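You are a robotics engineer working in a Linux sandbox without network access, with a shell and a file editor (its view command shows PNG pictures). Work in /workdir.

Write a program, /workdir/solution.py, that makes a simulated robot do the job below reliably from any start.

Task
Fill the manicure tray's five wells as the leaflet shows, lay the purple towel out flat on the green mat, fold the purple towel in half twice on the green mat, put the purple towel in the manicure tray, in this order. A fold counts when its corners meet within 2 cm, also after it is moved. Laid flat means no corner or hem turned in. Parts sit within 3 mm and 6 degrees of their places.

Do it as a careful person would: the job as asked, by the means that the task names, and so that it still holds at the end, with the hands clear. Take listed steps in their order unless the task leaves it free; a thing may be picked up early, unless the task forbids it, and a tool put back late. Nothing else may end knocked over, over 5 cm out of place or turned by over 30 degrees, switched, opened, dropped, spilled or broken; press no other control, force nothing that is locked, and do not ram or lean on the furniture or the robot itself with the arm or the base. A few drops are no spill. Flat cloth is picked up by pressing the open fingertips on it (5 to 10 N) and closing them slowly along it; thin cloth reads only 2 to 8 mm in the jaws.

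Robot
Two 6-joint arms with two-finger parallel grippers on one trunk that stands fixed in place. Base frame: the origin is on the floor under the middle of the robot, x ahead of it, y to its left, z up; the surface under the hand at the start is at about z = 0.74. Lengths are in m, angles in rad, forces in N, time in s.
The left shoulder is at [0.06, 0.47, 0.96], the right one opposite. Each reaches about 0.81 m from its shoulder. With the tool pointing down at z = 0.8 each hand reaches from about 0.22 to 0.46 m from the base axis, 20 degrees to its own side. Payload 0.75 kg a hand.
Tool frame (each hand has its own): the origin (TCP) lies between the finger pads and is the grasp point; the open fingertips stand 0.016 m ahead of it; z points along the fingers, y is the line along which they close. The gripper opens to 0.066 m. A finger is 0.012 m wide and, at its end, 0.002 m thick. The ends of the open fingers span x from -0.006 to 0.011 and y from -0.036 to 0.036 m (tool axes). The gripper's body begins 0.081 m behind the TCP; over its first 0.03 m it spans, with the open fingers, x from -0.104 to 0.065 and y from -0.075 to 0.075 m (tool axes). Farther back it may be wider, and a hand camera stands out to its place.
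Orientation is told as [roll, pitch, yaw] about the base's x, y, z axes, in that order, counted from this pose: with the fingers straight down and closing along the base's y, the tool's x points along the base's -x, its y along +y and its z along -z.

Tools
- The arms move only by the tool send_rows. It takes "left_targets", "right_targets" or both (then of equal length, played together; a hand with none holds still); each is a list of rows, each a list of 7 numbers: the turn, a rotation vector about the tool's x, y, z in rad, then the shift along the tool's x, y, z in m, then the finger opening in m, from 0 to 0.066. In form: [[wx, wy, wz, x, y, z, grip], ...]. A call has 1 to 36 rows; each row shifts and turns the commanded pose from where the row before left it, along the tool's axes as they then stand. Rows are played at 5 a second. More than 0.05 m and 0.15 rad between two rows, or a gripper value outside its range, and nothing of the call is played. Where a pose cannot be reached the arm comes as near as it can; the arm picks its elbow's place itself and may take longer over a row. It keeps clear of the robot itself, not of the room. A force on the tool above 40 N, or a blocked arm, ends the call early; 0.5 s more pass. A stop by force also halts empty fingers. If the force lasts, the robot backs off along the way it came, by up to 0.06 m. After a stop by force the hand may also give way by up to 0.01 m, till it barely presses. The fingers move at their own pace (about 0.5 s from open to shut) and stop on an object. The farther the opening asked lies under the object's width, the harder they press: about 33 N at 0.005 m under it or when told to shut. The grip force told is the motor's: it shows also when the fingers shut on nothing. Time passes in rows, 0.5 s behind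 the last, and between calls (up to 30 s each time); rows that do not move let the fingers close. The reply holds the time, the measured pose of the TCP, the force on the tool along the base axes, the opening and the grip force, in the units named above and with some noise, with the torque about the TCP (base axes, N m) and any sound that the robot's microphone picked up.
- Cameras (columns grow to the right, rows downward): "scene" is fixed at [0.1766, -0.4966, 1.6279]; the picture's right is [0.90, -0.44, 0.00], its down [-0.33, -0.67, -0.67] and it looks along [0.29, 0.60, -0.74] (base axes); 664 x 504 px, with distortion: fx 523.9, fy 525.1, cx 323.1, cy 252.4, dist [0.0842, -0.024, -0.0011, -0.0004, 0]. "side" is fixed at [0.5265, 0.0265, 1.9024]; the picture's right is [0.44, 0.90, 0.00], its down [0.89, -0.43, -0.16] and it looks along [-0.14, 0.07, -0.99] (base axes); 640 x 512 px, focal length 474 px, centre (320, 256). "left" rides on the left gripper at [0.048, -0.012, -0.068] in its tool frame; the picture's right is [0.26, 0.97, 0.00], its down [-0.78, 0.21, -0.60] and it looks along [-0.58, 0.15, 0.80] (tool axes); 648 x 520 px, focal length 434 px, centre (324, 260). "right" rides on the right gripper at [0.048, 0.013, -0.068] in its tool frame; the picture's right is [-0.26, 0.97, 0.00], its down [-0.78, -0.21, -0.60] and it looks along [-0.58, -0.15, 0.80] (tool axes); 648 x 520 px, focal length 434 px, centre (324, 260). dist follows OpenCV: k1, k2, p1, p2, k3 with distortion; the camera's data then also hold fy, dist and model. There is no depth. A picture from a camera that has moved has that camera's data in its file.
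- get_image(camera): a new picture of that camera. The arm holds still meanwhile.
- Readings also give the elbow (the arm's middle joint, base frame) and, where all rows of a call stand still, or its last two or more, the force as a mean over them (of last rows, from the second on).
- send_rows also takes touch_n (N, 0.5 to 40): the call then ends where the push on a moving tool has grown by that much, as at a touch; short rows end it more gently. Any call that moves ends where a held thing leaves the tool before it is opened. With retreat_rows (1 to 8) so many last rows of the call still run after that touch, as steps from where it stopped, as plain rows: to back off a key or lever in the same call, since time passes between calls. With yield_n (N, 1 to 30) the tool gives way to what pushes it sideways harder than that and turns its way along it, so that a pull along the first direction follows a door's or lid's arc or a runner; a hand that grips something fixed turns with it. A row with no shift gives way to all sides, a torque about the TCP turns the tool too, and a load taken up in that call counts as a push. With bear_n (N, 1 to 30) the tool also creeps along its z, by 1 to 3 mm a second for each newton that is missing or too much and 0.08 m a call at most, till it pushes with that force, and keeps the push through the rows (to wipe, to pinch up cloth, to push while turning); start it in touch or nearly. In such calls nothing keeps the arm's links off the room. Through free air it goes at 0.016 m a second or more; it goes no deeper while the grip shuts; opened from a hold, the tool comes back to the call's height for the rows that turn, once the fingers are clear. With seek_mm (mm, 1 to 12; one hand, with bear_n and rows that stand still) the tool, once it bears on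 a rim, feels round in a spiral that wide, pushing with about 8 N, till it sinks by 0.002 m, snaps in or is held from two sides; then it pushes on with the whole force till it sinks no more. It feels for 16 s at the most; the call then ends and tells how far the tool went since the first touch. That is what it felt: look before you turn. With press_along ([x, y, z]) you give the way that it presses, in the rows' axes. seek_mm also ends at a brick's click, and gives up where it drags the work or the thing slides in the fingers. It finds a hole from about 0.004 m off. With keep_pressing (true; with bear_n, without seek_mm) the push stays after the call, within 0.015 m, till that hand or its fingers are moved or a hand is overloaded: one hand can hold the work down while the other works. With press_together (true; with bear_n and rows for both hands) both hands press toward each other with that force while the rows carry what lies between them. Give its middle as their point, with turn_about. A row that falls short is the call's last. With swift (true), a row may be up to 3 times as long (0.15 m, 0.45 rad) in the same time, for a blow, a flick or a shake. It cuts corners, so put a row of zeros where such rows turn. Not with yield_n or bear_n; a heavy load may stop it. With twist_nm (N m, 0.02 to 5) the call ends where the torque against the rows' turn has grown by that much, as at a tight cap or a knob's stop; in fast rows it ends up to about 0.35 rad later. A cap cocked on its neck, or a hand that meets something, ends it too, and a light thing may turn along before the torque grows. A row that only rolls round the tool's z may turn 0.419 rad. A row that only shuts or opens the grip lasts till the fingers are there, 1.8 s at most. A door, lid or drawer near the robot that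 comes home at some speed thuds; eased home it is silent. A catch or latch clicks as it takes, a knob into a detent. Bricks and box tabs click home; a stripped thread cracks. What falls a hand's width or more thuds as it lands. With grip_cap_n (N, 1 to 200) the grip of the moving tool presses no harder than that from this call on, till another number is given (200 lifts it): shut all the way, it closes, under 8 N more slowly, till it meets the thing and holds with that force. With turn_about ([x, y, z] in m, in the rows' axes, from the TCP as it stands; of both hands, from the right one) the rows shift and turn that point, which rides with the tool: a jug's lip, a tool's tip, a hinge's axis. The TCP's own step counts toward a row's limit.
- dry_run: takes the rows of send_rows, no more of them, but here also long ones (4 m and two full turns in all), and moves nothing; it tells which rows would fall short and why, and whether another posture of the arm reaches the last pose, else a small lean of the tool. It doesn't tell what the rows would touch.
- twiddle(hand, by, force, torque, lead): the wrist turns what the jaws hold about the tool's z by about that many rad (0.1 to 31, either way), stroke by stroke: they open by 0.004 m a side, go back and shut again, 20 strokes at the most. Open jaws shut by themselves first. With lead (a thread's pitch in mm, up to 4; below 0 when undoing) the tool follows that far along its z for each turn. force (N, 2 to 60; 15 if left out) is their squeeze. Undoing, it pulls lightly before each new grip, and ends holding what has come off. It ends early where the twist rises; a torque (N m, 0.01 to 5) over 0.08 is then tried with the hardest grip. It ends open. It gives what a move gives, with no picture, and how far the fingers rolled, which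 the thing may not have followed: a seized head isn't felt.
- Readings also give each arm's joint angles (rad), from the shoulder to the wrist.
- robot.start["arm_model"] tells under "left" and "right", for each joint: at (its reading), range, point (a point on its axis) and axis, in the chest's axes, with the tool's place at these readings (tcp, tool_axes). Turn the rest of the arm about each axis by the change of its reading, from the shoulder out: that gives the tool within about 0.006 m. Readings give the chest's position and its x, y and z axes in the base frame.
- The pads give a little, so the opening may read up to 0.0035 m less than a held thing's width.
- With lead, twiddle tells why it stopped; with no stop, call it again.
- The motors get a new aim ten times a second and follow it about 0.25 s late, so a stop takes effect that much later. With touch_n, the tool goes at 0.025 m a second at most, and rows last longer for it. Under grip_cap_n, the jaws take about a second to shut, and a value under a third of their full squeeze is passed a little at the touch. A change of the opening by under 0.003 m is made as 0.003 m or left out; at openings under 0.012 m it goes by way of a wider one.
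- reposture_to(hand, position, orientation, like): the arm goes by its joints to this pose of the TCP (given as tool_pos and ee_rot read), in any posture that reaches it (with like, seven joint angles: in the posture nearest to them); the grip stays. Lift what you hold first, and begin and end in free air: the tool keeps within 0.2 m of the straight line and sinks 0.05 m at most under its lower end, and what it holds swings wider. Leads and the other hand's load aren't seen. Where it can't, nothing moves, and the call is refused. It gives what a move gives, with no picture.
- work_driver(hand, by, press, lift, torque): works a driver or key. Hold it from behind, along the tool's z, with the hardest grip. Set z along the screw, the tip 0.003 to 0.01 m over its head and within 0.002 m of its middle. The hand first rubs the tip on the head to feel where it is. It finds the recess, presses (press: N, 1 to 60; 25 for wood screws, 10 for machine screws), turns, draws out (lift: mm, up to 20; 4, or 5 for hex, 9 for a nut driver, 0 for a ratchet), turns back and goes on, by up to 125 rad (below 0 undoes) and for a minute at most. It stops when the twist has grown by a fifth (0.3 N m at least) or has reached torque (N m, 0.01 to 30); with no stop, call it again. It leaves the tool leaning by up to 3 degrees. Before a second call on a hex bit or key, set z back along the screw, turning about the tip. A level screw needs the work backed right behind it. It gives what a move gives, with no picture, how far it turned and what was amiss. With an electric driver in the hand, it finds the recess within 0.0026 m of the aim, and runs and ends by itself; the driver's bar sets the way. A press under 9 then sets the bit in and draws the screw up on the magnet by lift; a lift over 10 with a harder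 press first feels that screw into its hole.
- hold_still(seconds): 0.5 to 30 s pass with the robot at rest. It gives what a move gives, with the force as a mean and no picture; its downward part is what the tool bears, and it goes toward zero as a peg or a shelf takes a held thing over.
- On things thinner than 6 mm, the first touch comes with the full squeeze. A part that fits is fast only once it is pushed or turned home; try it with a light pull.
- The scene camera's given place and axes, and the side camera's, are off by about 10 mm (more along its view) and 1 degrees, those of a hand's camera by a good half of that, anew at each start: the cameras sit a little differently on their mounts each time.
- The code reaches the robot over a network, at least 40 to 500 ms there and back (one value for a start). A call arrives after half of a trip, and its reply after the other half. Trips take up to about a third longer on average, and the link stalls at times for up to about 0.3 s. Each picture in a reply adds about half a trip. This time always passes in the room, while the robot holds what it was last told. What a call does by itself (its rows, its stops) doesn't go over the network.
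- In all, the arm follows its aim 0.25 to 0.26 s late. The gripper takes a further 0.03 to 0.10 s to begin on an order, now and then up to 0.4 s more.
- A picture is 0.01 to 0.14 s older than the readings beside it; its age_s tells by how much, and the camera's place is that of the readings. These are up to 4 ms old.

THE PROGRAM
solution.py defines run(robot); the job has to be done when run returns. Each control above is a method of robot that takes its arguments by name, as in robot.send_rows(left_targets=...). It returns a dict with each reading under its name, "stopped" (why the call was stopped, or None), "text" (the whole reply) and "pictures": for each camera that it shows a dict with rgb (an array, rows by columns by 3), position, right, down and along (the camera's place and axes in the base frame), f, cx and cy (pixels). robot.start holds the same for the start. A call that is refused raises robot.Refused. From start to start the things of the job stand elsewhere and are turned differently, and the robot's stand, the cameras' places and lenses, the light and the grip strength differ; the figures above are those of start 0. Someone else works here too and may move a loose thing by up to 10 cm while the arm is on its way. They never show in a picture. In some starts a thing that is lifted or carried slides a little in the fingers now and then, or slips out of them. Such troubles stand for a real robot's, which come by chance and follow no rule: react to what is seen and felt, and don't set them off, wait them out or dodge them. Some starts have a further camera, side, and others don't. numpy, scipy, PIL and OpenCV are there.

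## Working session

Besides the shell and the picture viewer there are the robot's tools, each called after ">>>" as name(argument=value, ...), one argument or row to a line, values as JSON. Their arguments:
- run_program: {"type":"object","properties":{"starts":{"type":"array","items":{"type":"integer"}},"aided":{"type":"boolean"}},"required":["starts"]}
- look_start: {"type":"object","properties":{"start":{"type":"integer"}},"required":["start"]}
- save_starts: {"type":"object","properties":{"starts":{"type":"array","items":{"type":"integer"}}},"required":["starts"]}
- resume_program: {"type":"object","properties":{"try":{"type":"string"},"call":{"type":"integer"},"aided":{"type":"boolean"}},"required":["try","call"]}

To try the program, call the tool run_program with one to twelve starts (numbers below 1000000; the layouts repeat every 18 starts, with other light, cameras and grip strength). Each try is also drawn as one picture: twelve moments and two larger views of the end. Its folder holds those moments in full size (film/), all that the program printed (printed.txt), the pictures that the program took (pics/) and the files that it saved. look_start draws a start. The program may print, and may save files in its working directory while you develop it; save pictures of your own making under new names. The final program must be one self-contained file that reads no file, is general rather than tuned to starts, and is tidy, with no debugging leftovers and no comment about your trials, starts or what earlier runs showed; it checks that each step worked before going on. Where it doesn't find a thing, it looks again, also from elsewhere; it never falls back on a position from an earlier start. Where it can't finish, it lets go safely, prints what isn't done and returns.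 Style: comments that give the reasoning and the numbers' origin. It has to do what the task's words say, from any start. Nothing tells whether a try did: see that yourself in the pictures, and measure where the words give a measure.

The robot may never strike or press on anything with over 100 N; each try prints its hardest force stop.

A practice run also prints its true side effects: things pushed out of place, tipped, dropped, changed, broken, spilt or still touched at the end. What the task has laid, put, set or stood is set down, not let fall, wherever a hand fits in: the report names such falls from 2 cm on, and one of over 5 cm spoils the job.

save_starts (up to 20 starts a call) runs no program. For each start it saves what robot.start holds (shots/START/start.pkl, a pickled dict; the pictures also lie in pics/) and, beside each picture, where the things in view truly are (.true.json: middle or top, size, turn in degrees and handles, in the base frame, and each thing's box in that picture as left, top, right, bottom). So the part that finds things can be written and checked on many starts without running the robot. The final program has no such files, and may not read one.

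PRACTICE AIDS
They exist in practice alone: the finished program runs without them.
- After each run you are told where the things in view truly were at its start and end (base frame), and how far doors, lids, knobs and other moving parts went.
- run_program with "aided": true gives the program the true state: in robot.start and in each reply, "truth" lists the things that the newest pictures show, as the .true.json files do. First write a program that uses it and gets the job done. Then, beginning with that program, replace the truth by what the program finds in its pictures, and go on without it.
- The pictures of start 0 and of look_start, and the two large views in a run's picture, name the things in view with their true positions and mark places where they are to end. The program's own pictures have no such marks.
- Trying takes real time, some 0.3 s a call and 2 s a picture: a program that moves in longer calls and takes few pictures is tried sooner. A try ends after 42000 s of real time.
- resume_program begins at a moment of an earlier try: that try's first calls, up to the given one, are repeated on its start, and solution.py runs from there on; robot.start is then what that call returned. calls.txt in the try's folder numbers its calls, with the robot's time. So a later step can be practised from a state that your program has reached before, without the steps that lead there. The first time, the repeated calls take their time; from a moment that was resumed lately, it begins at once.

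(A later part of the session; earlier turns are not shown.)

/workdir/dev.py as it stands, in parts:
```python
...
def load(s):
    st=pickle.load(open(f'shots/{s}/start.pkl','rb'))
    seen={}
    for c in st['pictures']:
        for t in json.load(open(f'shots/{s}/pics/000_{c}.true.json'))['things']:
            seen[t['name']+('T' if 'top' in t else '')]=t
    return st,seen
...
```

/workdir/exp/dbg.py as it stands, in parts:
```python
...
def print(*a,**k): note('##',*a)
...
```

```bash
cd /workdir && cat src/g_filling.py
```

```text
# ======================================================================================
# Step 1: filling the wells
# ======================================================================================

# The grasps that are weighed: from which side of the part the hand comes, and how far it leans
# from the part's axis. The strong leans reach far wells and stand a fallen part up again; those
# beyond 1 rad only serve to move one as it lies.
BEARINGS = np.arange(24) * np.pi / 12
LEANS = np.array([0.0, 0.2, 0.4, 0.55, 0.7, 0.82, -0.2, -0.4, -0.55, -0.7, -0.82, -0.97, -1.25, -1.57, 1.57, 1.9, 2.2])
PAD = np.array([FINGER_MIDDLE, 0.0, 0.008])   # the point of the tool that goes on the part's axis
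APPROACH = 0.065                              # the last stretch to a grasp runs along the fingers
SET_DOWN = 0.004                              # a command this much too deep presses with 2 to 3 N
PART_GRIP = 22                                # N; firm, and yet kind to thin plastic and foam
# Where to aim, try after try, in mm outward from the arm and to its left. A part that misses its
# well is pushed outward by the yielding arm, so the first try is a little on the near side.
AIMS = np.array([(-0.5, 0), (-2, 0), (1, 0), (-0.7, 1.5), (-0.7, -1.5), (-3.3, 0), (-0.5, 0)]) / 1000
SURE = 0.5                                    # credit above which a fit is believed; empty ground gets under 0.4


def grasp_on(part, bearing, lean):
    """A tool pose in the part's frame."""
    R = tool_axes(bearing, lean, bearing)
    return Pose(UP * (part.grip_z - PAD[2]) - R @ PAD, R)


def fit_held(views, part, tool, holds, looseness):
    """Fit a part in the jaws. It is taken to sit as in the first of the holds, unless another pose fits clearly better."""
    def fit(held, swung, slide, swing):
        x, y, z = tool.R.T
        pivot = tool.R @ (held.p - PAD)
        guess = (tool @ held).nudged(np.r_[swung * y, np.cross(swung * y, pivot)])
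        # It slides and swings in the plane of the jaws, and little otherwise.
        modes = [np.r_[0, 0, 0, shift] for shift in (slide * x, 0.001 * y, slide * z)]
        modes += [swing * np.r_[axis, np.cross(axis, pivot)] for axis in (0.4 * x, y, 0.4 * z)]
        if not part.square:   # a turn about its own axis does not show
            modes = [mode - np.r_[guess.R[:, 2] * (mode[:3] @ guess.R[:, 2]), 0, 0, 0] for mode in modes]
        return fit_part(views, part, [guess], modes)

    pose, credit = fit(holds[0], 0.0, 0.0015 * looseness, 0.02 * looseness)
    others = [fit(holds[0], 0.0, 0.004, 0.08)]
    if max(credit, others[0][1]) < 0.75:   # a true fit mostly gets more
        others += [fit(held, swung, 0.003, 0.1) for held in holds for swung in (0, -0.2, 0.2, -0.4, 0.4)]
    merits = [other_credit - credit - 0.04 - 6 * norm(other.p - pose.p) for other, other_credit in others]
    return others[np.argmax(merits)] if max(merits) > 0 else (pose, credit)


class Filling:
    """Brings the five parts into their wells, by way of the mat where one grasp will not do."""

    def __init__(self, bench):
        self.bench, self.rig = bench, bench.rig
        self.label_known = set()

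    def well(self, part):
        return self.bench.tray @ part.well

    def run(self):
        waiting = list(PARTS)
        while waiting:
            part = self.next_of(waiting)
            self.seat(part)
            waiting.remove(part)

    def next_of(self, waiting):
        """The next part in the leaflet's order, unless it would bar the hand's way to another one's well."""
        places, ease = self.bench.places, {}
        for part in waiting:
            self.bench.places = {**places, part: self.well(part)}
            ease[part] = min([max(self.ratings(side, other, self.well(other)).max() for side in SHOULDER)
                              for other in waiting if other is not part], default=np.inf)
            self.bench.places = places
            if ease[part] > 0.5:
                break
        return max(ease, key=ease.get)

    def seat(self, part):
        """Move a part, in as many goes as it takes, until it is seen in its well."""
        for _ in range(16):
            try:
                if self.bench.loads:   # still in the hand after a setback: set it down for a new grip
                    self.put(next(iter(self.bench.loads)), part, direct=False)
                if self.seated(part, self.locate(part)):
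                    return
                self.put(self.pick(part), part)
            except Setback as setback:
                print(f"{part.name}: {setback}")
                self.recover()
        raise Failure(f"the {part.name} could not be put in its well")

    def seated(self, part, pose):
        # A part that is down in its well is held within 1 mm by it; one on the brim stands 14 mm
        # higher or leans. The bounds lie in between, with room for the error of the fit.
        off = self.well(part).inv() @ pose
        askew = part in self.label_known and abs(heading(off.R[:, 0])) > 0.08   # 6 degrees less the error of reading
        return norm(off.p[:2]) < 0.004 and off.p[2] < 0.006 and off.R[2, 2] > np.cos(0.1) and not askew

    def recover(self):
        for side in SHOULDER:
            if side in self.bench.loads and not self.holds(side):
                part, held = self.bench.loads.pop(side)
                self.bench.places[part] = Pose(self.bench.ground((self.rig.tool(side) @ held).p), np.eye(3))
                self.label_known.discard(part)
            if side in self.bench.loads:
                self.bench.loads[side] = (self.bench.loads[side][0], self.possible_holds(side)[0])
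            rise = 0.025 if side in self.bench.loads else max(0.0, TRAVEL_Z - self.rig.aim[side].p[2])
            self.rig.move(side, self.rig.aim[side].shifted(UP * rise), 0.02)
            self.rig.refresh_command(side)
            if side not in self.bench.loads:
                self.rig.set_jaws({side: [OPEN]})

    def holds(self, side):
        return self.rig.width(side) > 0.006

    def possible_holds(self, side):
        """The held part's poses in the tool's frame, slid down ever farther, that agree with the jaws' opening."""
        part, held = self.bench.loads[side]
        tips = np.arange(min(held.inner(PAD)[2], part.height) + PAD[2] - TIP, part.height, 0.006)
        misfit = np.abs(part.width_at(tips) - self.rig.width(side))
        return [held.ahead(tips[0] - tip) for tip in tips[misfit < misfit.min() + 0.005]]

    # ---- finding ----

    def find_parts(self, views, parts):
        self.bench.find_heap(views)
        spots = self.bench.ground(Grid(*WORK_AREA, 0.005).xy.reshape(-1, 2))
        local = self.bench.mat.inner(spots)
        spots = spots[(local[:, 0] > TABLE_FRONT - 0.02) & (local[:, 1] < WALL_Y) & (local[:, 1] > OTHER_KIT[1][1])]
        for part in parts:
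            well = self.well(part)
            pose, credit = fit_part(best_views(views, well.outer(part.middle), 4), part, [well], loose_modes(0.001))
            if credit < 0.7:
                pose, credit = max((pose, credit), search_part(views, part, spots), key=lambda fit: fit[1])
            self.bench.places.pop(part, None)
            self.label_known.discard(part)
            if credit > 0.35:
                self.bench.places[part] = pose

    def nearer_arm(self, point):
        return min(SHOULDER, key=lambda side: norm(point - SHOULDER[side]))

    def close_view(self, point, offsets, distance=0.2):
        """A picture of a point from near by, turned from the arm's own direction by one of the offsets."""
        side = self.nearer_arm(point)
        for farther in (0.0, 0.04, 0.09, 0.16):
            for offset in offsets:
                tool = self.bench.viewpoint(side, point, heading(outward(side, point)) + offset, distance + farther,
                                            lean=0.35 * np.cos(offset))
                if tool:
                    self.make_way(side, tool)
                    self.bench.travel({side: tool}, self.bench.low_height(side, tool), rest=1)
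                    return [self.rig.look(side)]
        return []

    def make_way(self, side, tool):
        other = OTHER[side]
        if self.bench.apart(side, tool) < 0.15 or MIRROR[other] * self.rig.aim[other].p[1] > -0.2:
            self.bench.travel({other: self.bench.hub(other)})

    def locate(self, part):
        """The part's pose from close up. If it is not where it was, the whole bench is searched."""
        for search in range(3):
            if search or part not in self.bench.places:
                self.find_parts(self.bench.sweep(), PARTS if search < 2 else [part])
            guess = self.bench.places.get(part)
            if guess is None:
                continue
            middle = guess.outer(UP * part.height / 2)
            views = self.close_view(middle, (0.8, 0.4, 0.0)) + self.close_view(middle, (-0.8, -0.4, 1.4))
            if not self.bench.register(views) and not search:
                continue
            pose, credit = fit_resting(views, part, guess, 0.003)
            cocked = [pose.nudged(np.r_[0.3 * axis, 0, 0.004 * left_of(axis), 0.006]) for axis in circle(6)]
            tilted, tilted_credit = fit_part(views, part, [pose] + cocked * int(credit < 0.75), loose_modes(0.003, 0.1, 0.15))
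            if tilted_credit > credit + 0.15 and tilted.R[2, 2] < np.cos(0.08):
                pose, credit = tilted, tilted_credit
            if credit > SURE:
                if part.label and upright(pose):
                    pose = self.turn_to_label(views, part, pose)
                self.bench.places[part] = pose
                return pose
        raise Setback("it is nowhere to be seen")

    def turn_to_label(self, views, part, pose):
        """The pose with its x axis on the label; looks from more sides until an edge of that shows."""
        middle = pose.outer(UP * part.height / 2)
        angle, doubt = read_label(views, part, pose)
        for offsets in ((2.3, 2.0, 1.7), (-2.3, -2.0, -1.7)):
            if doubt < 0.06:
                break
            views = views + self.close_view(middle, offsets)
            angle, doubt = read_label(views, part, pose)
        if doubt < 0.06 or part not in self.label_known:
            pose = Pose(pose.p, pose.R @ turn_z(angle))
        if doubt < 0.06:
            self.label_known.add(part)
        return pose

    # ---- planning ----

    def rate(self, side, part, pose, grasp):
        """How good a grasp is with the part at a pose; minus infinity if it cannot be had."""
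        tool = pose @ grasp
        before = tool.ahead(-APPROACH)
        if abs(tool.R[2, 1]) > 0.2 or tool.R[2, 2] > -0.5:   # jaws must close level, and come from above
            return -np.inf
        if not all(reachable(side, stop, 0.02) for stop in (tool, before, tool.shifted(UP * 0.08))):
            return -np.inf
        if not self.bench.allows(side, tool):
            return -np.inf
        stops = (tool, tool.ahead(-0.02), tool.shifted(UP * 0.025), before)
        body = self.bench.gap(np.vstack([arm_points(side, stop) for stop in stops[::3]]), [part])
        jaws = self.bench.gap(np.vstack([stop.outer(jaw_points(part.grip_width + 0.01)) for stop in stops]),
                              [part, "tray"], ground=False)
        squeeze = max(0.004 - body, 0.001 - jaws, 0.0)   # the shapes are drawn a few millimetres too large
        if squeeze > 0.005:
            return -np.inf
        q = joints_for(side, tool)
        lean = np.arccos(-tool.R[2, 2].clip(-1, 1))
        return (min(body / 0.02, 1) + 1.5 * min(jaws / 0.012, 1) - 0.6 * lean ** 2 - 0.03 * q[5] ** 2 - 0.1 * q[3] ** 2
                + 0.3 * reachable(side, tool, 0.045) - 3 * max(0.4 - q[4], 0.0) - 400 * squeeze)

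    def ratings(self, side, part, pose):
        """`rate` for all bearings (rows) and leans (columns)."""
        table = np.full((len(BEARINGS), len(LEANS)), -np.inf)
        if norm(pose.p - SHOULDER[side]) < 0.8:
            for i in range(0, len(BEARINGS), len(BEARINGS) // 4 if part.square else 1):
                table[i] = [self.rate(side, part, pose, grasp_on(part, BEARINGS[i], lean)) for lean in LEANS]
        return table

    def stages(self, part):
        """Free spots on the mat, where both arms reach, for setting a part down in between."""
        mat = self.bench.mat
        spots = [at_height(xy, MAT_Z) for xy in Grid((0.34, -0.04), (0.52, 0.21), 0.04).xy.reshape(-1, 2)]
        spots = [spot for spot in spots if np.all(np.abs(mat.inner(spot))[:2] < LANDMARKS["mat"][:2] / 2 - 0.035)]
        spots.sort(key=lambda spot: norm(spot[:2] - [0.38, 0.1])
                   - 4 * min(0.07, self.bench.gap(spot + 0.03 * at_height(circle(8), 1), [part], ground=False)))
        return [Pose(spot, np.eye(3)) for spot in spots[:1] + spots[2:8:5]]

    def plan(self, part, now, direct=True):
        """Given each arm's ratings of the grasps as things are: (side, index of the grasp, where to put it)."""
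        def best_move(tables, pose, there, spins):
            """The best (worth, side, index, goal) with the part turned at `pose` by one of the spins."""
            moves = [(-np.inf,)]
            for side in tables:
                for spin in spins:
                    total = tables[side] + np.roll(there[side], -spin, axis=0)
                    moves.append((total.max(), side, np.unravel_index(total.argmax(), total.shape),
                                  Pose(pose.p, pose.R @ turn_z(BEARINGS[spin]))))
            return max(moves, key=lambda move: move[0])

        count = len(BEARINGS)
        well = self.well(part)
        at_well = {side: self.ratings(side, part, well) for side in SHOULDER}
        easiest = max(table.max() for table in at_well.values())
        if easiest == -np.inf:
            raise Failure(f"no hand gets to the well of the {part.name}")
        alike = range(0, count, count if part.label else count // 4 if part.square else 1)
        best = best_move(now, well, at_well, alike if direct else ())
        for stage in self.stages(part):
            if best[0] > max(table.max() for table in now.values()) + easiest - 1.0:
                break
            at_stage = {side: self.ratings(side, part, stage) for side in SHOULDER}
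            for spin in range(count):
                first = best_move(now, stage, at_stage, [spin])
                onward = best_move({side: np.roll(at_stage[side], -spin, axis=0) for side in SHOULDER},
                                   well, at_well, alike)[0]
                # A stage adds two ratings of 2.8 at best, and the handling counts against it. One
                # from which the well is not to be had yet is still better than none.
                best = max(best, (first[0] + max(onward, -10) - 6.3, *first[1:]), key=lambda move: move[0])
        if best[0] < -50:   # it lies so that it cannot be stood up, and has to be laid another way round first
            for stage in self.stages(part)[:2]:
                at_stage = {side: self.ratings(side, part, stage) for side in SHOULDER}
                for posture in lying_postures(part)[::2]:
                    there = {side: self.ratings(side, part, stage @ posture) for side in SHOULDER}
                    first = best_move(now, stage @ posture, there, range(count))
                    onward = best_move(there, stage, at_stage, range(count))[0]
                    best = max(best, (first[0] + onward, *first[1:]), key=lambda move: move[0])
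        if best[0] == -np.inf:
            raise Setback("no way to take hold of it was found")
        return best[1:]

    def opening_at(self, part, tool):
        """The widest opening that leaves the fingers clear of the neighbours."""
        for opening in np.linspace(OPEN, part.grip_width + 0.008, 7):
            jaws = np.vstack([tool.ahead(-back).outer(jaw_points(opening)) for back in (0, 0.015, 0.03)])
            if self.bench.gap(jaws, [part, "tray"], ground=False) > min(0.008, (opening - part.grip_width) / 2):
                break
        return opening

    # ---- handling ----

    def pick(self, part):
        bench, rig = self.bench, self.rig
        pose = bench.places[part]
        side, (i, j), _ = self.plan(part, {side: self.ratings(side, part, pose) for side in SHOULDER})
        tool = pose @ grasp_on(part, BEARINGS[i], LEANS[j])
        start = tool.ahead(-APPROACH - max(0.0, part.height - part.grip_z - 0.01)).shifted(UP * 0.015)
        self.make_way(side, tool)
        bench.travel({side: start}, bench.low_height(side, start))
        # Someone may have moved the part meanwhile, so look before and after going down round it.
        rig.creep({side: start.blend(tool, 0.3)}, [1.0])
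        self.expect(side, part, pose)
        rig.set_jaws({side: [self.opening_at(part, tool)]})
        rig.creep({side: tool}, [0.45, 0.8, 1.0])
        self.expect(side, part, pose)
        rig.set_jaws({side: [0.0]}, grip_cap_n=PART_GRIP)
        # The jaws centre the part between them and square it up.
        held = rig.tool(side).inv() @ bench.places.pop(part)
        bench.loads[side] = (part, held.shifted([0, -held.outer(UP * part.grip_z)[1], 0]))
        if not self.holds(side):
            raise Setback("the jaws closed on nothing")
        rig.trim[side][5] = max(rig.trim[side][5], 0.0) + 0.008   # friction now works the other way
        rig.move(side, tool.shifted(UP * 0.03), 0.015)
        return side

    def expect(self, side, part, pose):
        seen, support = fit_outline([self.rig.look(side)], part, pose, loose_modes(0.002, 0.03))
        if support < 0.45 or norm(seen.p - pose.p) > 0.006:
            raise Setback("it is no longer where it was")

    def watch_post(self, side, tool, point):
        """Where the other hand sees a held part from, as nearly across the holding hand's view as it can."""
        other = OTHER[side]
        bearing = heading(outward(other, point))
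        for distance in np.arange(0.24, 0.8, 0.04):
            post = self.bench.viewpoint(other, point, bearing, distance, lean=0.4, other=tool)
            if post:
                return post
        return self.bench.hub(other, bearing)

    def measure_hold(self, side, looseness=1.0):
        """See with both hand cameras how the part sits in the jaws. Returns its pose."""
        if not self.holds(side):
            raise Setback("it slipped out of the fingers")
        part, holds = self.bench.loads[side][0], self.possible_holds(side)
        views = [self.rig.look(camera) for camera in SHOULDER]
        if not self.bench.register(views) and norm(self.rig.aim[side].p - self.bench.tray.p) < 0.25:
            self.rig.move(side, self.rig.aim[side].shifted(UP * 0.03))
            self.find_parts(self.bench.sweep(), [other for other in PARTS if other is not part])
            raise Setback("the tray is no longer where it was")
        tool = self.rig.tool(side)
        pose, credit = fit_held(views, part, tool, holds, looseness)
        if credit > 0.4:
            self.bench.loads[side] = (part, tool.inv() @ pose)
        return tool @ self.bench.loads[side][1]

    def put(self, side, part, direct=True):
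        """Carry the held part to its well, or to a stage on the way, and set it down there."""
        bench = self.bench
        held = bench.loads[side][1]
        likeness = np.array([[np.trace(grasp_on(part, bearing, lean).R @ held.R) for lean in LEANS]
                             for bearing in BEARINGS])
        goal = self.plan(part, {side: 1000 * (likeness - likeness.max())}, direct)[2]
        in_tray = bench.tray.inv() @ goal
        in_well = norm(in_tray.p - part.well.p) < 1e-3
        start = self.holding_at(side, goal, 0.09)
        self.make_way(side, start)
        bench.travel({side: start}, bench.low_height(side, start), step=0.025)
        bench.travel({OTHER[side]: self.watch_post(side, self.holding_at(side, goal, 0.035), goal.p + UP * 0.05)})
        if in_well:
            pose = self.insert(side, in_tray)
        else:
            self.rig.creep({side: self.holding_at(side, goal, 0.03)}, [0.6, 1.0])
            self.measure_hold(side)
            self.rig.creep({side: self.holding_at(side, goal, 0.012)}, [1.0])
            self.rig.move(side, self.holding_at(side, goal, -SET_DOWN), 0.004, rest=1)
            pose = self.rig.tool(side) @ bench.loads[side][1]
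        self.release(side, Pose(at_height(pose.p, goal.p[2]), turn_z(heading(pose.R[:, 0])) if upright(goal) else pose.R))

    def holding_at(self, side, goal, height):
        """The tool pose that has the held part this high above a goal."""
        return goal.shifted(UP * height) @ self.bench.loads[side][1].inv()

    def insert(self, side, in_tray):
        """Lower the held part into its well; where it hangs on the brim, rise and aim a little aside."""
        rig = self.rig

        def above(height):
            goal = self.bench.tray @ in_tray
            aside = turn_z(heading(outward(side, goal.p))) @ at_height(aim, 0.0)
            tool = self.holding_at(side, goal.shifted(aside), 0.0)
            if (not reachable(side, rig.cal.reading_for(side, tool), 0.0, RESERVE)
                    or self.bench.gap(arm_points(side, tool)) < -0.004):
                raise Setback("it has shifted in the fingers")
            return tool.shifted(UP * height)

        for aim in AIMS:
            rig.move(side, above(0.085), 0.015)
            # Stages are long and the last trim is gentle, since a joint that turns back lags anew.
            rig.creep({side: above(0.05)}, [0.55, 1.0])
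            self.measure_hold(side)
            rig.move(side, above(0.032), 0.015)
            rig.retrim(side, 0.6)
            self.measure_hold(side, 0.4)
            rig.move(side, above(0.006), 0.004, rest=1)
            if rig.miss(side)[5] < -0.003:   # a few small circles and twists work it off the chamfer
                ring = [above(0.005).nudged(0.003 * np.array([0, 0, 20 * x * y, x, y, 0])) for x, y in circle(12)]
                rig.follow({side: ring + [above(0.005)]}, 0.002, rest=1)
            rig.move(side, above(-SET_DOWN), 0.004, rest=1)
            if rig.miss(side)[5] > -SET_DOWN - 0.007:
                pose = self.measure_hold(side)
                if norm(self.bench.tray.inner(pose.p) - in_tray.p) < 0.008 and upright(pose):
                    return pose
        raise Setback("it did not go down into its well")

    def release(self, side, pose):
        part, _ = self.bench.loads.pop(side)
        self.bench.places[part] = pose
        tool = self.rig.aim[side]
        self.rig.set_jaws({side: [part.grip_width + 0.004, self.opening_at(part, tool)]})
        self.rig.trim[side][5] += 0.008
        self.rig.move(side, tool.ahead(-APPROACH - max(0.0, part.height - part.grip_z - 0.01)), 0.012)
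        self.rig.move(side, self.rig.aim[side].shifted(UP * 0.03), grips={side: OPEN})
```

```bash
cd /workdir && grep -n '!!' runs/043_start18/notes.txt | cut -c1-330 | head -20; ls runs/043_start18; head -c 1500 runs/043_start18/calls.txt; df -h /workdir | tail -1
```

```text
211:[587 1341s v185] !! send_rows stopped in row 3 (right hand): the arm was blocked; the commanded pose is now the measured one {'stopped in row 3 (right hand)': 'the arm was blocked; the commanded pose is now the measured one'}
214:[595 1354s v185] !! send_rows None {'right hand out of reach, approached as far as the arm can': 'row 2 (row 2: joint 3 at its end (1 is at the shoulder); short by 0.011 m and 0.035 rad)'}
215:[600 1360s v185] !! send_rows None {'right hand out of reach, approached as far as the arm can': 'row 3 (row 3: joint 3 at its end (1 is at the shoulder); short by 0.005 m and 0.07 rad)'}
217:[607 1369s v187] !! send_rows None {'right hand out of reach, approached as far as the arm can': 'row 3 (row 3: joint 3 at its end (1 is at the shoulder); short by 0.035 m and 0.07 rad)'}
219:[614 1378s v189] !! send_rows None {'right hand out of reach, approached as far as the arm can': 'row 4 (row 4: joint 3 at its end (1 is at the shoulder); short by 0.012 m and 0.14 rad)'}
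221:[621 1387s v191] !! send_rows None {'right hand out of reach, approached as far as the arm can': 'row 3 (row 3: joint 3 at its end (1 is at the shoulder); short by 0.014 m and 0.14 rad)'}
226:[628 1396s v193] !! send_rows None {'right hand out of reach, approached as far as the arm can': 'row 2 (row 2: joint 3 at its end (1 is at the shoulder); short by 0.026 m and 0.14 rad)'}
227:[629 1397s v193] !! send_rows None {'right hand out of reach, approached as far as the arm can': 'row 1 (row 1: joint 3 at its end (1 is at the shoulder); short by 0.008 m and 0.017 rad)'}
228:[630 1398s v193] !! send_rows None {'right hand out of reach, approached as far as the arm can': 'row 1 (row 1: joint 3 at its end (1 is at the shoulder); short by 0.008 m and 0.017 rad)'}
229:[631 1400s v193] !! send_rows None {'right hand out of reach, approached as far as the arm can': 'row 2 (row 2: joint 3 at its end (1 is at the shoulder); short by 0.007 m and 0.017 rad)'}
231:[632 1403s v193] !! send_rows None {'right hand out of reach, approached as far as the arm can': 'row 7 (row 7: joint 3 at its end (1 is at the shoulder); short by 0.004 m and 0.0 rad)'}
232:[633 1405s v193] !! send_rows None {'right hand out of reach, approached as far as the arm can': 'row 6 (row 6: joint 3 at its end (1 is at the shoulder); short by 0.003 m and 0.0 rad)'}
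233:[634 1407s v193] !! send_rows None {'right hand out of reach, approached as far as the arm can': 'row 6 (row 6: joint 3 at its end (1 is at the shoulder); short by 0.003 m and 0.0 rad)'}
235:[636 1413s v193] !! send_rows None {'right hand out of reach, approached as far as the arm can': 'row 1 (row 1: joint 3 at its end (1 is at the shoulder); short by 0.008 m and 0.017 rad)'}
239:[644 1425s v193] !! send_rows None {'right hand out of reach, approached as far as the arm can': 'row 3 (row 3: joint 3 at its end (1 is at the shoulder); short by 0.019 m and 0.087 rad)'}
calls.txt
ckpt_276.pkl
ckpt_314.pkl
ckpt_336.pkl
ckpt_354.pkl
ckpt_380.pkl
ckpt_409.pkl
ckpt_437.pkl
ckpt_466.pkl
ckpt_527.pkl
ckpt_565.pkl
ckpt_584.pkl
ckpt_623.pkl
film
film.png
log.pkl
notes.txt
pics
printed.txt
solution.py
1 4.2 s send_rows
2 4.6 s get_image
3 5.3 s get_image
4 8.7 s send_rows
5 9.2 s get_image
6 9.8 s get_image
7 13.9 s send_rows
8 14.3 s get_image
9 15.0 s get_image
10 15.6 s get_image
11 16.3 s get_image
12 19.7 s send_rows
13 20.2 s get_image
14 20.8 s get_image
15 25.2 s send_rows
16 25.6 s get_image
17 26.2 s get_image
18 29.9 s send_rows
19 30.3 s get_image
20 31.0 s get_image
21 31.6 s get_image
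22 32.3 s get_image
23 36.4 s send_rows
24 36.8 s get_image
25 37.5 s get_image
26 42.0 s send_rows
27 42.4 s get_image
28 43.1 s get_image
29 48.1 s send_rows
30 48.6 s get_image
31 49.3 s get_image
32 59.6 s send_rows
33 62.6 s send_rows
34 63.1 s get_image
35 67.0 s send_rows
36 67.4 s get_image
37 73.7 s send_rows
38 74.2 s get_image
39 82.6 s send_rows
40 83.0 s get_image
41 90.3 s send_rows
42 91.7 s send_rows
43 92.2 s get_image
44 93.6 s send_rows
45 95.0 s send_rows
46 96.3 s send_rows
47 97.5 s send_rows
48 97.8 s get_image
49 100.1 s send_rows
50 101.6 s send_rows
51 108.0 s send_rows
52 113.2 s send_rows
53 114.4 s send_rows
54 115.6 s send_rows
55 116.7 s send_rows
56 117.2 s get_image
57 117.9 s get_image
58 119.5 s send_rows
59 119.9 s get_image
60 120.6 s get_image
61 123.5 s send_rows
62 125.2 s send_rows
63 125.6 s get_image
64 126.3 s get_image
65 129.2 s send_rows
66 131.7 s send_rows
67 132.9 s send_rows
68 138.2 s send_rows
69 143.9 s send_rows
70 144.3 s get_image
71 147.3 s send_rows
72 147.8 s get_image
73 153.2 s send_rows
74 153.7 s get_image
75 157.5 /dev/vda        252G  6.7G   75G   9% /
```

```bash
cd /workdir && sed -n 150,226p runs/043_start18/notes.txt | cut -c1-250; sed -n 560,600p runs/043_start18/calls.txt | tr '\n' ';'; cat runs/043_start18/printed.txt | tail -20 | cut -c1-400; ls runs/043_start18/pics | tail -30 | tr '\n' ' '
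```

```text
[456 1018s v150] footprint 0.0288 559,612:109 416,623:113 533,440:114 400,438:114 | 406,449,9 400,456,32 397,443,19 391,444,12 open 0.25 top 41
[462 1029s v153] inspect {'left': array([390.6, 432.1])} 406,449,9 400,456,32 397,443,19 391,444,12 open 0.25 top 41
[462 1029s v153] RESULT stow A 15,5 B 3,13 B-A 0,3 SPREAD 16 | 2,-4,9 -13,-9,12 -7,-10,19 -3,3,32 | turn 1
[462 1029s v153] final remover bottle err [-0.8 -0.1  0.5] yaw 1 tilt 0/0
[462 1029s v153] final nail buffer err [-0.6 -0.6 -0.1] yaw 0 tilt 0/0
[462 1029s v153] final cream jar err [-1.2 -0.1  0. ] yaw 53 tilt 0/0
[462 1029s v153] final red polish err [-0.9 -1.1  0. ] yaw -2 tilt 0/0
[462 1029s v153] final pink polish err [-0.8 -0.1  0. ] yaw 7 tilt 0/0
[462 1029s v153] RESULT aside 0.042
[464 1033s v154] footprint 0.0302 394,446:95 563,626:105 541,452:115 416,633:121 | 406,449,9 400,456,32 397,443,19 391,444,12 open 0.25 top 41
[466 1037s v155] footprint 0.0304 396,444:94 563,626:105 541,452:116 416,633:120 | 406,449,9 400,456,32 397,443,19 391,444,12 open 0.25 top 41
[466 1037s v155] flat? False [389.9 445.9] [538.2 442.2] [565.1 634.4] [415.3 644.5] [ 4.2  6.4  6.7 10.7]
[466 1037s v155] CKPT open_out
[471 1050s v155]    down l w43.5 nip[407 456  12] miss[-3 -3 -8] 
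[472 1054s v155]    shut l w8.1 nip[421 468  11] miss[-1  2 -7] 
[473 1056s v155]    up l w7.5 nip[416 470  45] miss[ 4 -1  9] 
[481 1069s v159] hang left L 0.271 nip [347.3  26.6 532.6] 422,25,284 340,43,546 350,34,542 347,26,534 open 0.11 top 550
[486 1084s v161] footprint 0.0574 234,398:39 391,-77:91 437,178:110 294,-49:141 | 394,-80,10 345,135,168 351,127,157 345,122,150 open 0.24 top 168
[490 1094s v161]    down r w38.0 nip[386 -66   4] miss[-1 -4 -9] 
[491 1097s v161]    shut r w4.1 nip[380 -54   4] miss[-8 -1 -9] 
[492 1099s v161]    up r w3.8 nip[370 -58  35] miss[ 2  2 12] 
[494 1103s v161]    open l w24.9 nip[352 187  43] miss[-1  3  0] 
[504 1121s v165] hang right L 0.481 nip [354.8 -27.5 536.4] 359,-26,538 430,8,186 353,-76,57 379,-87,272 open 0.09 top 546
[509 1135s v167] footprint 0.0389 266,-418:14 341,9:98 242,-87:105 429,-189:121 421,-73:128 391,-269:149 | 354,-213,266 381,-36,19 345,15,11 433,-189,3 open 0.25 top 276
[513 1146s v167]    down l w38.6 nip[342  -3   2] miss[ 0  1 -8] 
[514 1149s v167]    shut l w2.6 nip[344 -20   2] miss[-3 -1 -8] 
[515 1151s v167]    up l w2.6 nip[338 -12  25] miss[ 3 -8 23] 
[517 1158s v167]    stretched l w2.6 nip[231 262 283] miss[-1  0  6] r w2.9 nip[ 228 -180  288] miss[ 2 -1  0] 
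[518 1164s v167]    draped l w2.6 nip[517 259  21] miss[3 3 2] r w2.9 nip[ 514 -177   24] miss[ 6 -5 -1] 
[519 1166s v167]    open l w20.6 nip[518 259  21] miss[3 3 2] r w20.9 nip[ 516 -177   24] miss[ 4 -5 -1] 
[524 1177s v169] footprint 0.0455 505,-192:82 521,283:96 406,209:118 561,198:142 537,-61:151 | 510,-193,5 539,172,27 520,289,15 468,57,5 open 0.41 top 32
[527 1182s v171] footprint 0.0455 505,-192:82 519,284:94 406,209:118 561,196:141 536,-63:152 | 510,-193,5 539,172,27 520,289,15 468,57,5 open 0.41 top 32
[527 1182s v171] free_hem None
[527 1182s v171] flat? False [ 507.1 -232.1] [ 607.8 -180.2] [522.  289.3] [466.9 372. ] [ 39.4  89.2   5.1 101.9]
[527 1182s v171] CKPT open_out
[532 1197s v171]    down l w43.8 nip[516 273   1] miss[ 1 -1 -4] 
[533 1201s v171]    shut l w2.9 nip[517 260   2] miss[-5 -9 -5] 
[534 1203s v171]    up l w2.9 nip[506 252  33] miss[ 5 -1 17] 
[542 1216s v175] hang left L 0.476 nip [350.2  24.  529.7] 342,-9,53 337,-51,272 345,40,546 351,115,180 open 0.11 top 546
[547 1230s v177] footprint 0.0647 206,559:30 349,-91:102 314,-83:118 445,146:130 | 356,-90,10 278,256,6 352,223,279 375,128,6 open 0.32 top 278
[551 1240s v177]    down r w37.7 nip[347 -78   5] miss[ -3  -4 -10] 
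[552 1243s v177]    shut r w5.2 nip[343 -66   5] miss[ -8   1 -10] 
[553 1245s v177]    up r w2.6 nip[333 -68  36] miss[ 1  2 11] 
[555 1251s v177]    stretched l w2.6 nip[229 259 285] miss[1 0 4] r w2.3 nip[ 230 -176  288] miss[ 0 -3  1] 
[556 1258s v177]    draped l w2.6 nip[517 257  20] miss[4 2 2] r w2.3 nip[ 515 -174   24] miss[ 6 -5 -1] 
[557 1259s v177]    open l w20.6 nip[519 257  20] miss[2 2 3] r w20.3 nip[ 516 -174   25] miss[ 4 -5 -2] 
[562 1270s v179] footprint 0.0676 531,-180:56 529,287:87 302,97:95 353,-34:99 562,-81:140 | 554,-201,13 298,100,6 521,297,10 350,-34,7 open 0.61 top 22
[565 1275s v181] footprint 0.0690 554,-199:68 524,291:86 301,97:93 353,-34:100 | 554,-201,13 298,100,6 521,297,10 350,-34,7 open 0.61 top 22
[565 1275s v181] free_hem ({'left': array([312.3,  94.6, 758.2]), 'right': array([ 554.2, -188.5,  756. ])}, (np.float64(0.36651494489344094), 0.0))
[565 1275s v181] CKPT spread
[569 1288s v181]    down l w36.8 nip[313  98   2] miss[-1 -1 -6] r w37.7 nip[ 555 -186    3] miss[ -3  -3 -12] 
[570 1292s v181]    shut l w4.9 nip[328  94   2] miss[ 4  3 -6] r w2.9 nip[ 555 -173    3] miss[ -8   2 -12] 
[571 1294s v181]    up l w4.9 nip[329 103  30] miss[ 2 -5 18] r w2.6 nip[ 542 -170   28] miss[ 4 -1 17] 
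[573 1302s v181]    stretched l w4.6 nip[231 339 330] miss[-1  2  4] r w2.6 nip[230 -22 328] miss[ 0 -4  6] 
[574 1309s v181]    draped l w4.6 nip[582 335  20] miss[3 5 3] r w2.6 nip[582 -20  27] miss[ 3 -6 -4] 
[575 1311s v181]    open l w22.6 nip[583 336  20] miss[2 5 3] r w20.6 nip[583 -21  24] miss[ 2 -5 -1] 
[581 1326s v183] footprint 0.1177 611,349:93 324,-47:102 615,-37:106 316,318:136 348,347:141 | 619,-36,6 604,351,18 314,349,6 323,-48,7 open 1.0 top 18
[584 1332s v185] footprint 0.1178 316,343:98 324,-47:102 615,-35:106 605,347:106 | 619,-36,6 604,351,18 314,349,6 323,-48,7 open 1.0 top 18
[584 1332s v185] flat? True [321.8 -51.6] [617.5 -41. ] [610.7 354. ] [316.  346.1] [4.4 4.8 7.8 2.3]
[584 1332s v185] quad [321.8 -51.6] [617.5 -41. ] [610.7 354. ] [316.  346.1]
[584 1332s v185] CKPT fold_lengthwise
[587 1341s v185] !! send_rows stopped in row 3 (right hand): the arm was blocked; the commanded pose is now the measured one {'stopped in row 3 (right hand)': 'the arm was blocked; the commanded pose is now the measured one'}
[587 1341s v185] ## towel: the move was stopped: stopped in row 3 (right hand): the arm was blocked; the commanded pose is now the measured one
[588 1343s v185]    open l w53.9 nip[465 330  32] miss[0 0 0] r w55.7 nip[482 -21 145] miss[1 0 4] 
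[595 1354s v185] !! send_rows None {'right hand out of reach, approached as far as the arm can': 'row 2 (row 2: joint 3 at its end (1 is at the shoulder); short by 0.011 m and 0.035 rad)'}
[600 1360s v185] !! send_rows None {'right hand out of reach, approached as far as the arm can': 'row 3 (row 3: joint 3 at its end (1 is at the shoulder); short by 0.005 m and 0.07 rad)'}
[602 1360s v187] footprint 0.1179 609,359:82 318,347:96 322,-47:101 615,-37:111 312,180:115 316,85:141 | 619,-36,6 604,351,18 314,349,6 323,-48,7 open 1.0 top 18
[607 1369s v187] !! send_rows None {'right hand out of reach, approached as far as the arm can': 'row 3 (row 3: joint 3 at its end (1 is at the shoulder); short by 0.035 m and 0.07 rad)'}
[609 1369s v189] footprint 0.1195 609,359:83 322,-47:101 320,347:103 615,-35:105 | 619,-36,6 604,351,18 314,349,6 323,-48,7 open 1.0 top 18
[614 1378s v189] !! send_rows None {'right hand out of reach, approached as far as the arm can': 'row 4 (row 4: joint 3 at its end (1 is at the shoulder); short by 0.012 m and 0.14 rad)'}
[616 1378s v191] footprint 0.1193 609,359:80 322,-47:101 320,347:102 615,-35:107 | 619,-36,6 604,351,18 314,349,6 323,-48,7 open 1.0 top 18
[621 1387s v191] !! send_rows None {'right hand out of reach, approached as far as the arm can': 'row 3 (row 3: joint 3 at its end (1 is at the shoulder); short by 0.014 m and 0.14 rad)'}
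[623 1387s v193] footprint 0.1190 609,359:80 320,347:102 322,-45:105 615,-35:107 | 619,-36,6 604,351,18 314,349,6 323,-48,7 open 1.0 top 18
[623 1387s v193] flat? True [321.5 -52.3] [618.9 -37.7] [610.  356.1] [317.4 350.5] [5.7 4.1 0.1 4.2]
[623 1387s v193] quad [321.5 -52.3] [618.9 -37.7] [610.  356.1] [317.4 350.5]
[623 1387s v193] CKPT fold_lengthwise
[628 1396s v193] !! send_rows None {'right hand out of reach, approached as far as the arm can': 'row 2 (row 2: joint 3 at its end (1 is at the shoulder); short by 0.026 m and 0.14 rad)'}
560 1269.8 s send_rows;561 1270.2 s get_image;562 1270.8 s get_image;563 1275.0 s send_rows;564 1275.4 s get_image;565 1276.0 s get_image;566 1283.6 s send_rows;567 1285.0 s send_rows;568 1286.3 s send_rows;569 1288.4 s send_rows;570 1292.0 s send_rows;571 1293.9 s send_rows;572 1298.9 s send_rows;573 1301.5 s send_rows;574 1308.9 s send_rows;575 1311.0 s send_rows;576 1313.6 s send_rows;577 1315.1 s send_rows;578 1323.7 s send_rows;579 1325.7 s send_rows;580 1326.1 s get_image;581 1326.8 s get_image;582 1332.5 s send_rows;583 1333.0 s get_image;584 1333.7 s get_image;585 1338.1 s send_rows;586 1339.4 s send_rows;587 1341.4 s send_rows;588 1342.8 s send_rows;589 1345.4 s send_rows;590 1346.8 s send_rows;591 1348.3 s send_rows;592 1349.5 s reposture_to;593 1350.7 s send_rows;594 1352.1 s reposture_to;595 1353.5 s send_rows;596 1355.0 s send_rows;597 1356.2 s reposture_to;598 1357.4 s send_rows;599 1358.8 s reposture_to;600 1360.5 s send_rows;.run()
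    ~~~~~^^
  File "solution.py", line 2119, in run
    raise Failure("the towel could not be folded and put in the tray")
<run_path>.Failure: the towel could not be folded and put in the tray

[644 1425s v193] end real 2528 cpu 83 MB 322
618_right.json 618_right.png 620_left.json 620_left.png 621_right.json 621_right.png 637_left.json 637_left.png 638_right.json 638_right.png 640_left.json 640_left.png 641_right.json 641_right.png 659_left.json 659_left.png 660_right.json 660_right.png 666_left.json 666_left.png 667_right.json 667_right.png 673_left.json 673_left.png 674_right.json 674_right.png 680_left.json 680_left.png 681_right.json 681_right.png 
```

```bash
cd /workdir && python3 - <<'E'
import pickle,numpy as np
np.set_printoptions(precision=3,suppress=True,linewidth=200)
L=pickle.load(open('runs/043_start18/log.pkl','rb'))
for i in range(176,len(L)):
    e=L[i]
    if e['cam']=='right': print(i,e['n'],e['joints'],e['tools']['right'][0],e['tools']['right'][1][:,2])
for n in (565,584,623):
    d=pickle.load(open(f'runs/043_start18/ckpt_{n}.pkl','rb'));r=d['reply'];print(n,{k:v for k,v in r.items() if k.startswith('right')})
E
tail -30 runs/043_start18/notes.txt | cut -c1-200 | tail -8; grep -v "^\[" runs/043_start18/printed.txt | head -20 | cut -c1-300
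```

```text
176 547 [ 0.794  0.382  1.283  0.094  1.326 -1.759] [ 0.395 -0.107  0.987] [ 0.067  0.117 -0.991]
178 562 [ 0.473  0.293  0.801  0.297  1.6   -2.66 ] [ 0.471 -0.197  1.188] [ 0.245  0.394 -0.886]
180 565 [ 0.522  0.632  0.585  0.164  1.557 -2.485] [ 0.543 -0.157  1.081] [ 0.241  0.261 -0.935]
182 581 [ 0.707  0.869  0.035  0.227  1.658 -2.721] [ 0.494 -0.043  1.124] [ 0.285  0.469 -0.836]
184 584 [ 0.531  0.81   0.035  0.283  1.871 -2.065] [ 0.516 -0.144  1.14 ] [ 0.218  0.374 -0.901]
186 602 [ 0.672  1.065  0.065  0.264  1.85  -1.   ] [ 0.491 -0.065  0.985] [-0.017  0.231 -0.973]
188 609 [ 0.789  1.031  0.065  0.197  1.927 -0.756] [ 0.44  -0.038  1.   ] [-0.023  0.154 -0.988]
190 616 [ 0.757  1.011  0.063  0.211  1.89  -1.15 ] [ 0.455 -0.044  1.014] [ 0.012  0.205 -0.979]
192 623 [ 0.728  1.005  0.056  0.223  1.874 -1.415] [ 0.469 -0.052  1.02 ] [ 0.03   0.233 -0.972]
565 {'right_tool_pos': [0.5445, -0.154, 1.0871], 'right_ee_rot': [-0.354, 0.192, 3.0], 'right_contact_force': [-15.6, -9.8, -8.0], 'right_torque': [0.19, -0.1, 0.0], 'right_width': 0.0661, 'right_finger_force': 0.1, 'right_joint angles': [0.522, 0.632, 0.0, 0.585, 0.164, 1.557, -2.485], 'right_elbow': [0.255, -0.358, 1.167], "right joints allow a turn about the tool's z of": [5.411, -0.524]}
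584 {'right_tool_pos': [0.5161, -0.141, 1.1469], 'right_ee_rot': [-0.49, 0.016, 2.733], 'right_contact_force': [3.1, 1.9, -4.0], 'right_torque': [0.12, -0.29, -0.14], 'right_width': 0.0661, 'right_finger_force': 0.1, 'right_joint angles': [0.531, 0.81, 0.0, 0.035, 0.283, 1.871, -2.065], 'right_elbow': [0.283, -0.339, 1.124], "right joints allow a turn about the tool's z of": [5.061, -0.873]}
623 {'right_tool_pos': [0.4695, -0.049, 1.0259], 'right_ee_rot': [-0.185, -0.227, 2.252], 'right_contact_force': [-9.3, -8.0, -11.0], 'right_torque': [-0.28, 0.13, -0.01], 'right_width': 0.0658, 'right_finger_force': 0.2, 'right_joint angles': [0.728, 1.005, 0.0, 0.056, 0.223, 1.874, -1.415], 'right_elbow': [0.2729, -0.2798, 1.0711], 'right hand out of reach, approached as far as the arm can': 'row 3 (row 3: joint 3 at its end (1 is at the shoulder); short by 0.014 m and 0.14 rad)', "right joints allow a turn about the tool's z of": [4.363, -1.571]}
  File "solution.py", line 2582, in run
    t.run()
    ~~~~~^^
  File "solution.py", line 2119, in run
    raise Failure("the towel could not be folded and put in the tray")
<run_path>.Failure: the towel could not be folded and put in the tray

[644 1425s v193] end real 2528 cpu 83 MB 322
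.run()
    ~~~~~^^
  File "solution.py", line 2119, in run
    raise Failure("the towel could not be folded and put in the tray")
<run_path>.Failure: the towel could not be folded and put in the tray
```

```bash
cd /workdir && grep -n -B14 -A14 '!!' runs/043_start27/notes.txt | cut -c1-420 | head -60
```

```text
171-[494 922s v159]    up r w2.4 nip[405 -64  31] miss[ 2  3 16] 
172-[496 928s v159]    stretched l w2.4 nip[257 260 288] miss[-3  2  1] r w2.1 nip[ 257 -180  286] miss[-3 -2  2] 
173-[497 934s v159]    draped l w2.4 nip[565 259  20] miss[4 2 3] r w2.1 nip[ 565 -179   22] miss[ 4 -2  1] 
174-[498 935s v159]    open l w20.4 nip[567 259  20] miss[2 2 3] r w20.1 nip[ 565 -180   22] miss[ 4 -2  1] 
175-[503 942s v161] footprint 0.0716 583,283:77 616,-199:92 399,-49:97 354,97:98 | 602,-208,4 352,97,10 581,280,14 396,-55,6 open 0.61 top 22
176-[506 949s v163] footprint 0.0690 581,281:74 606,-201:79 399,-49:98 354,97:98 | 602,-208,4 352,97,10 581,280,14 396,-55,6 open 0.61 top 22
177-[506 949s v163] free_hem ({'left': array([365.8,  94.8, 758.2]), 'right': array([ 604. , -190.4,  756.3])}, (np.float64(0.36668226776147167), 0.0))
178-[506 949s v163] CKPT spread
179-[510 960s v163]    down l w36.9 nip[367  97  -2] miss[-2  0 -2] r w38.4 nip[ 610 -188    5] miss[ -6  -2 -15] 
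180-[511 963s v163]    shut l w5.1 nip[381  93  -2] miss[ 4  4 -2] r w3.0 nip[ 610 -175    4] miss[ -9   3 -14] 
181-[512 964s v163]    up l w5.1 nip[382 101  33] miss[ 3 -3 14] r w3.0 nip[ 596 -172   27] miss[ 4  0 18] 
182-[514 971s v163]    stretched l w4.8 nip[258 246 332] miss[-4  2  2] r w3.0 nip[ 255 -115  331] miss[-1 -5  3] 
183-[515 978s v163]    draped l w4.8 nip[633 244  19] miss[0 3 4] r w2.7 nip[ 631 -114   27] miss[ 2 -6 -4] 
184-[516 979s v163]    open l w22.8 nip[634 245  19] miss[0 2 4] r w20.7 nip[ 632 -114   27] miss[ 2 -5 -4] 
185:[517 981s v163] !! send_rows stopped in row 6 (left hand): the force on the tool passed its limit at 40 N (the readings are from after the stop); the commanded pose is now the measured one {'stopped in row 6 (left hand)': 'the force on the tool passed its limit at 40 N (the readings are from after the stop); the commanded pose is now the measured one'}
186-[517 981s v163] ## towel: the move was stopped: stopped in row 6 (left hand): the force on the tool passed its limit at 40 N (the readings are from after the stop); the commanded pose is now the measured one
187-[518 982s v163]    open l w40.8 nip[664 260  86] miss[ 2 -2 11] r w38.7 nip[ 653 -127   61] miss[ 0 -1 -1] 
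188-[528 997s v165] footprint 0.1176 661,265:100 368,-121:100 661,-121:101 374,271:103 | 658,-132,11 663,256,18 376,272,6 364,-125,6 open 1.0 top 18
189-[533 1009s v167] footprint 0.1175 663,263:98 657,-123:100 374,271:103 366,-119:104 | 658,-132,11 663,256,18 376,272,6 364,-125,6 open 1.0 top 18
190-[536 1012s v169] footprint 0.1175 657,-123:98 663,263:98 374,271:103 366,-119:103 | 658,-132,11 663,256,18 376,272,6 364,-125,6 open 1.0 top 18
191-[536 1012s v169] flat? True [ 364.  -123.8] [ 660.4 -126. ] [667.1 266.3] [371.1 275.6] [4.7 3.3 4.2 4.8]
192-[536 1012s v169] quad [ 364.  -123.8] [ 660.4 -126. ] [667.1 266.3] [371.1 275.6]
193-[536 1012s v169] CKPT fold_lengthwise
194-[540 1019s v169]    down r w36.0 nip[ 517 -102    7] miss[ -3  -3 -14] l w36.0 nip[520 249  -1] miss[ 0  2 -5] 
195-[541 1026s v169]    shut r w3.6 nip[518 -99   7] miss[ -4  -6 -14] l w6.0 nip[521 248  -1] miss[-1  3 -5] 
196-[542 1027s v169]    up r w3.6 nip[ 506 -108   22] miss[ 7  3 25] l w3.6 nip[512 252  28] miss[ 8 -1 19] 
197-[543 1032s v169]    hung l w3.6 nip[242 266 173] miss[ 2 -1  5] r w3.3 nip[244 -90 166] miss[ 0  2 12] 
198-[545 1039s v169]    open l w21.6 nip[479 266  16] miss[ 5 -1  7] r w21.3 nip[482 -89  18] miss[2 2 5] 
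199-[550 1046s v171] footprint 0.0581 489,299:48 493,-109:87 354,285:103 354,-103:110 456,-107:122 418,-107:136 436,286:150 | 358,-114,6 359,281,6 357,286,11 352,-109,10 open 0.5 top 28
```

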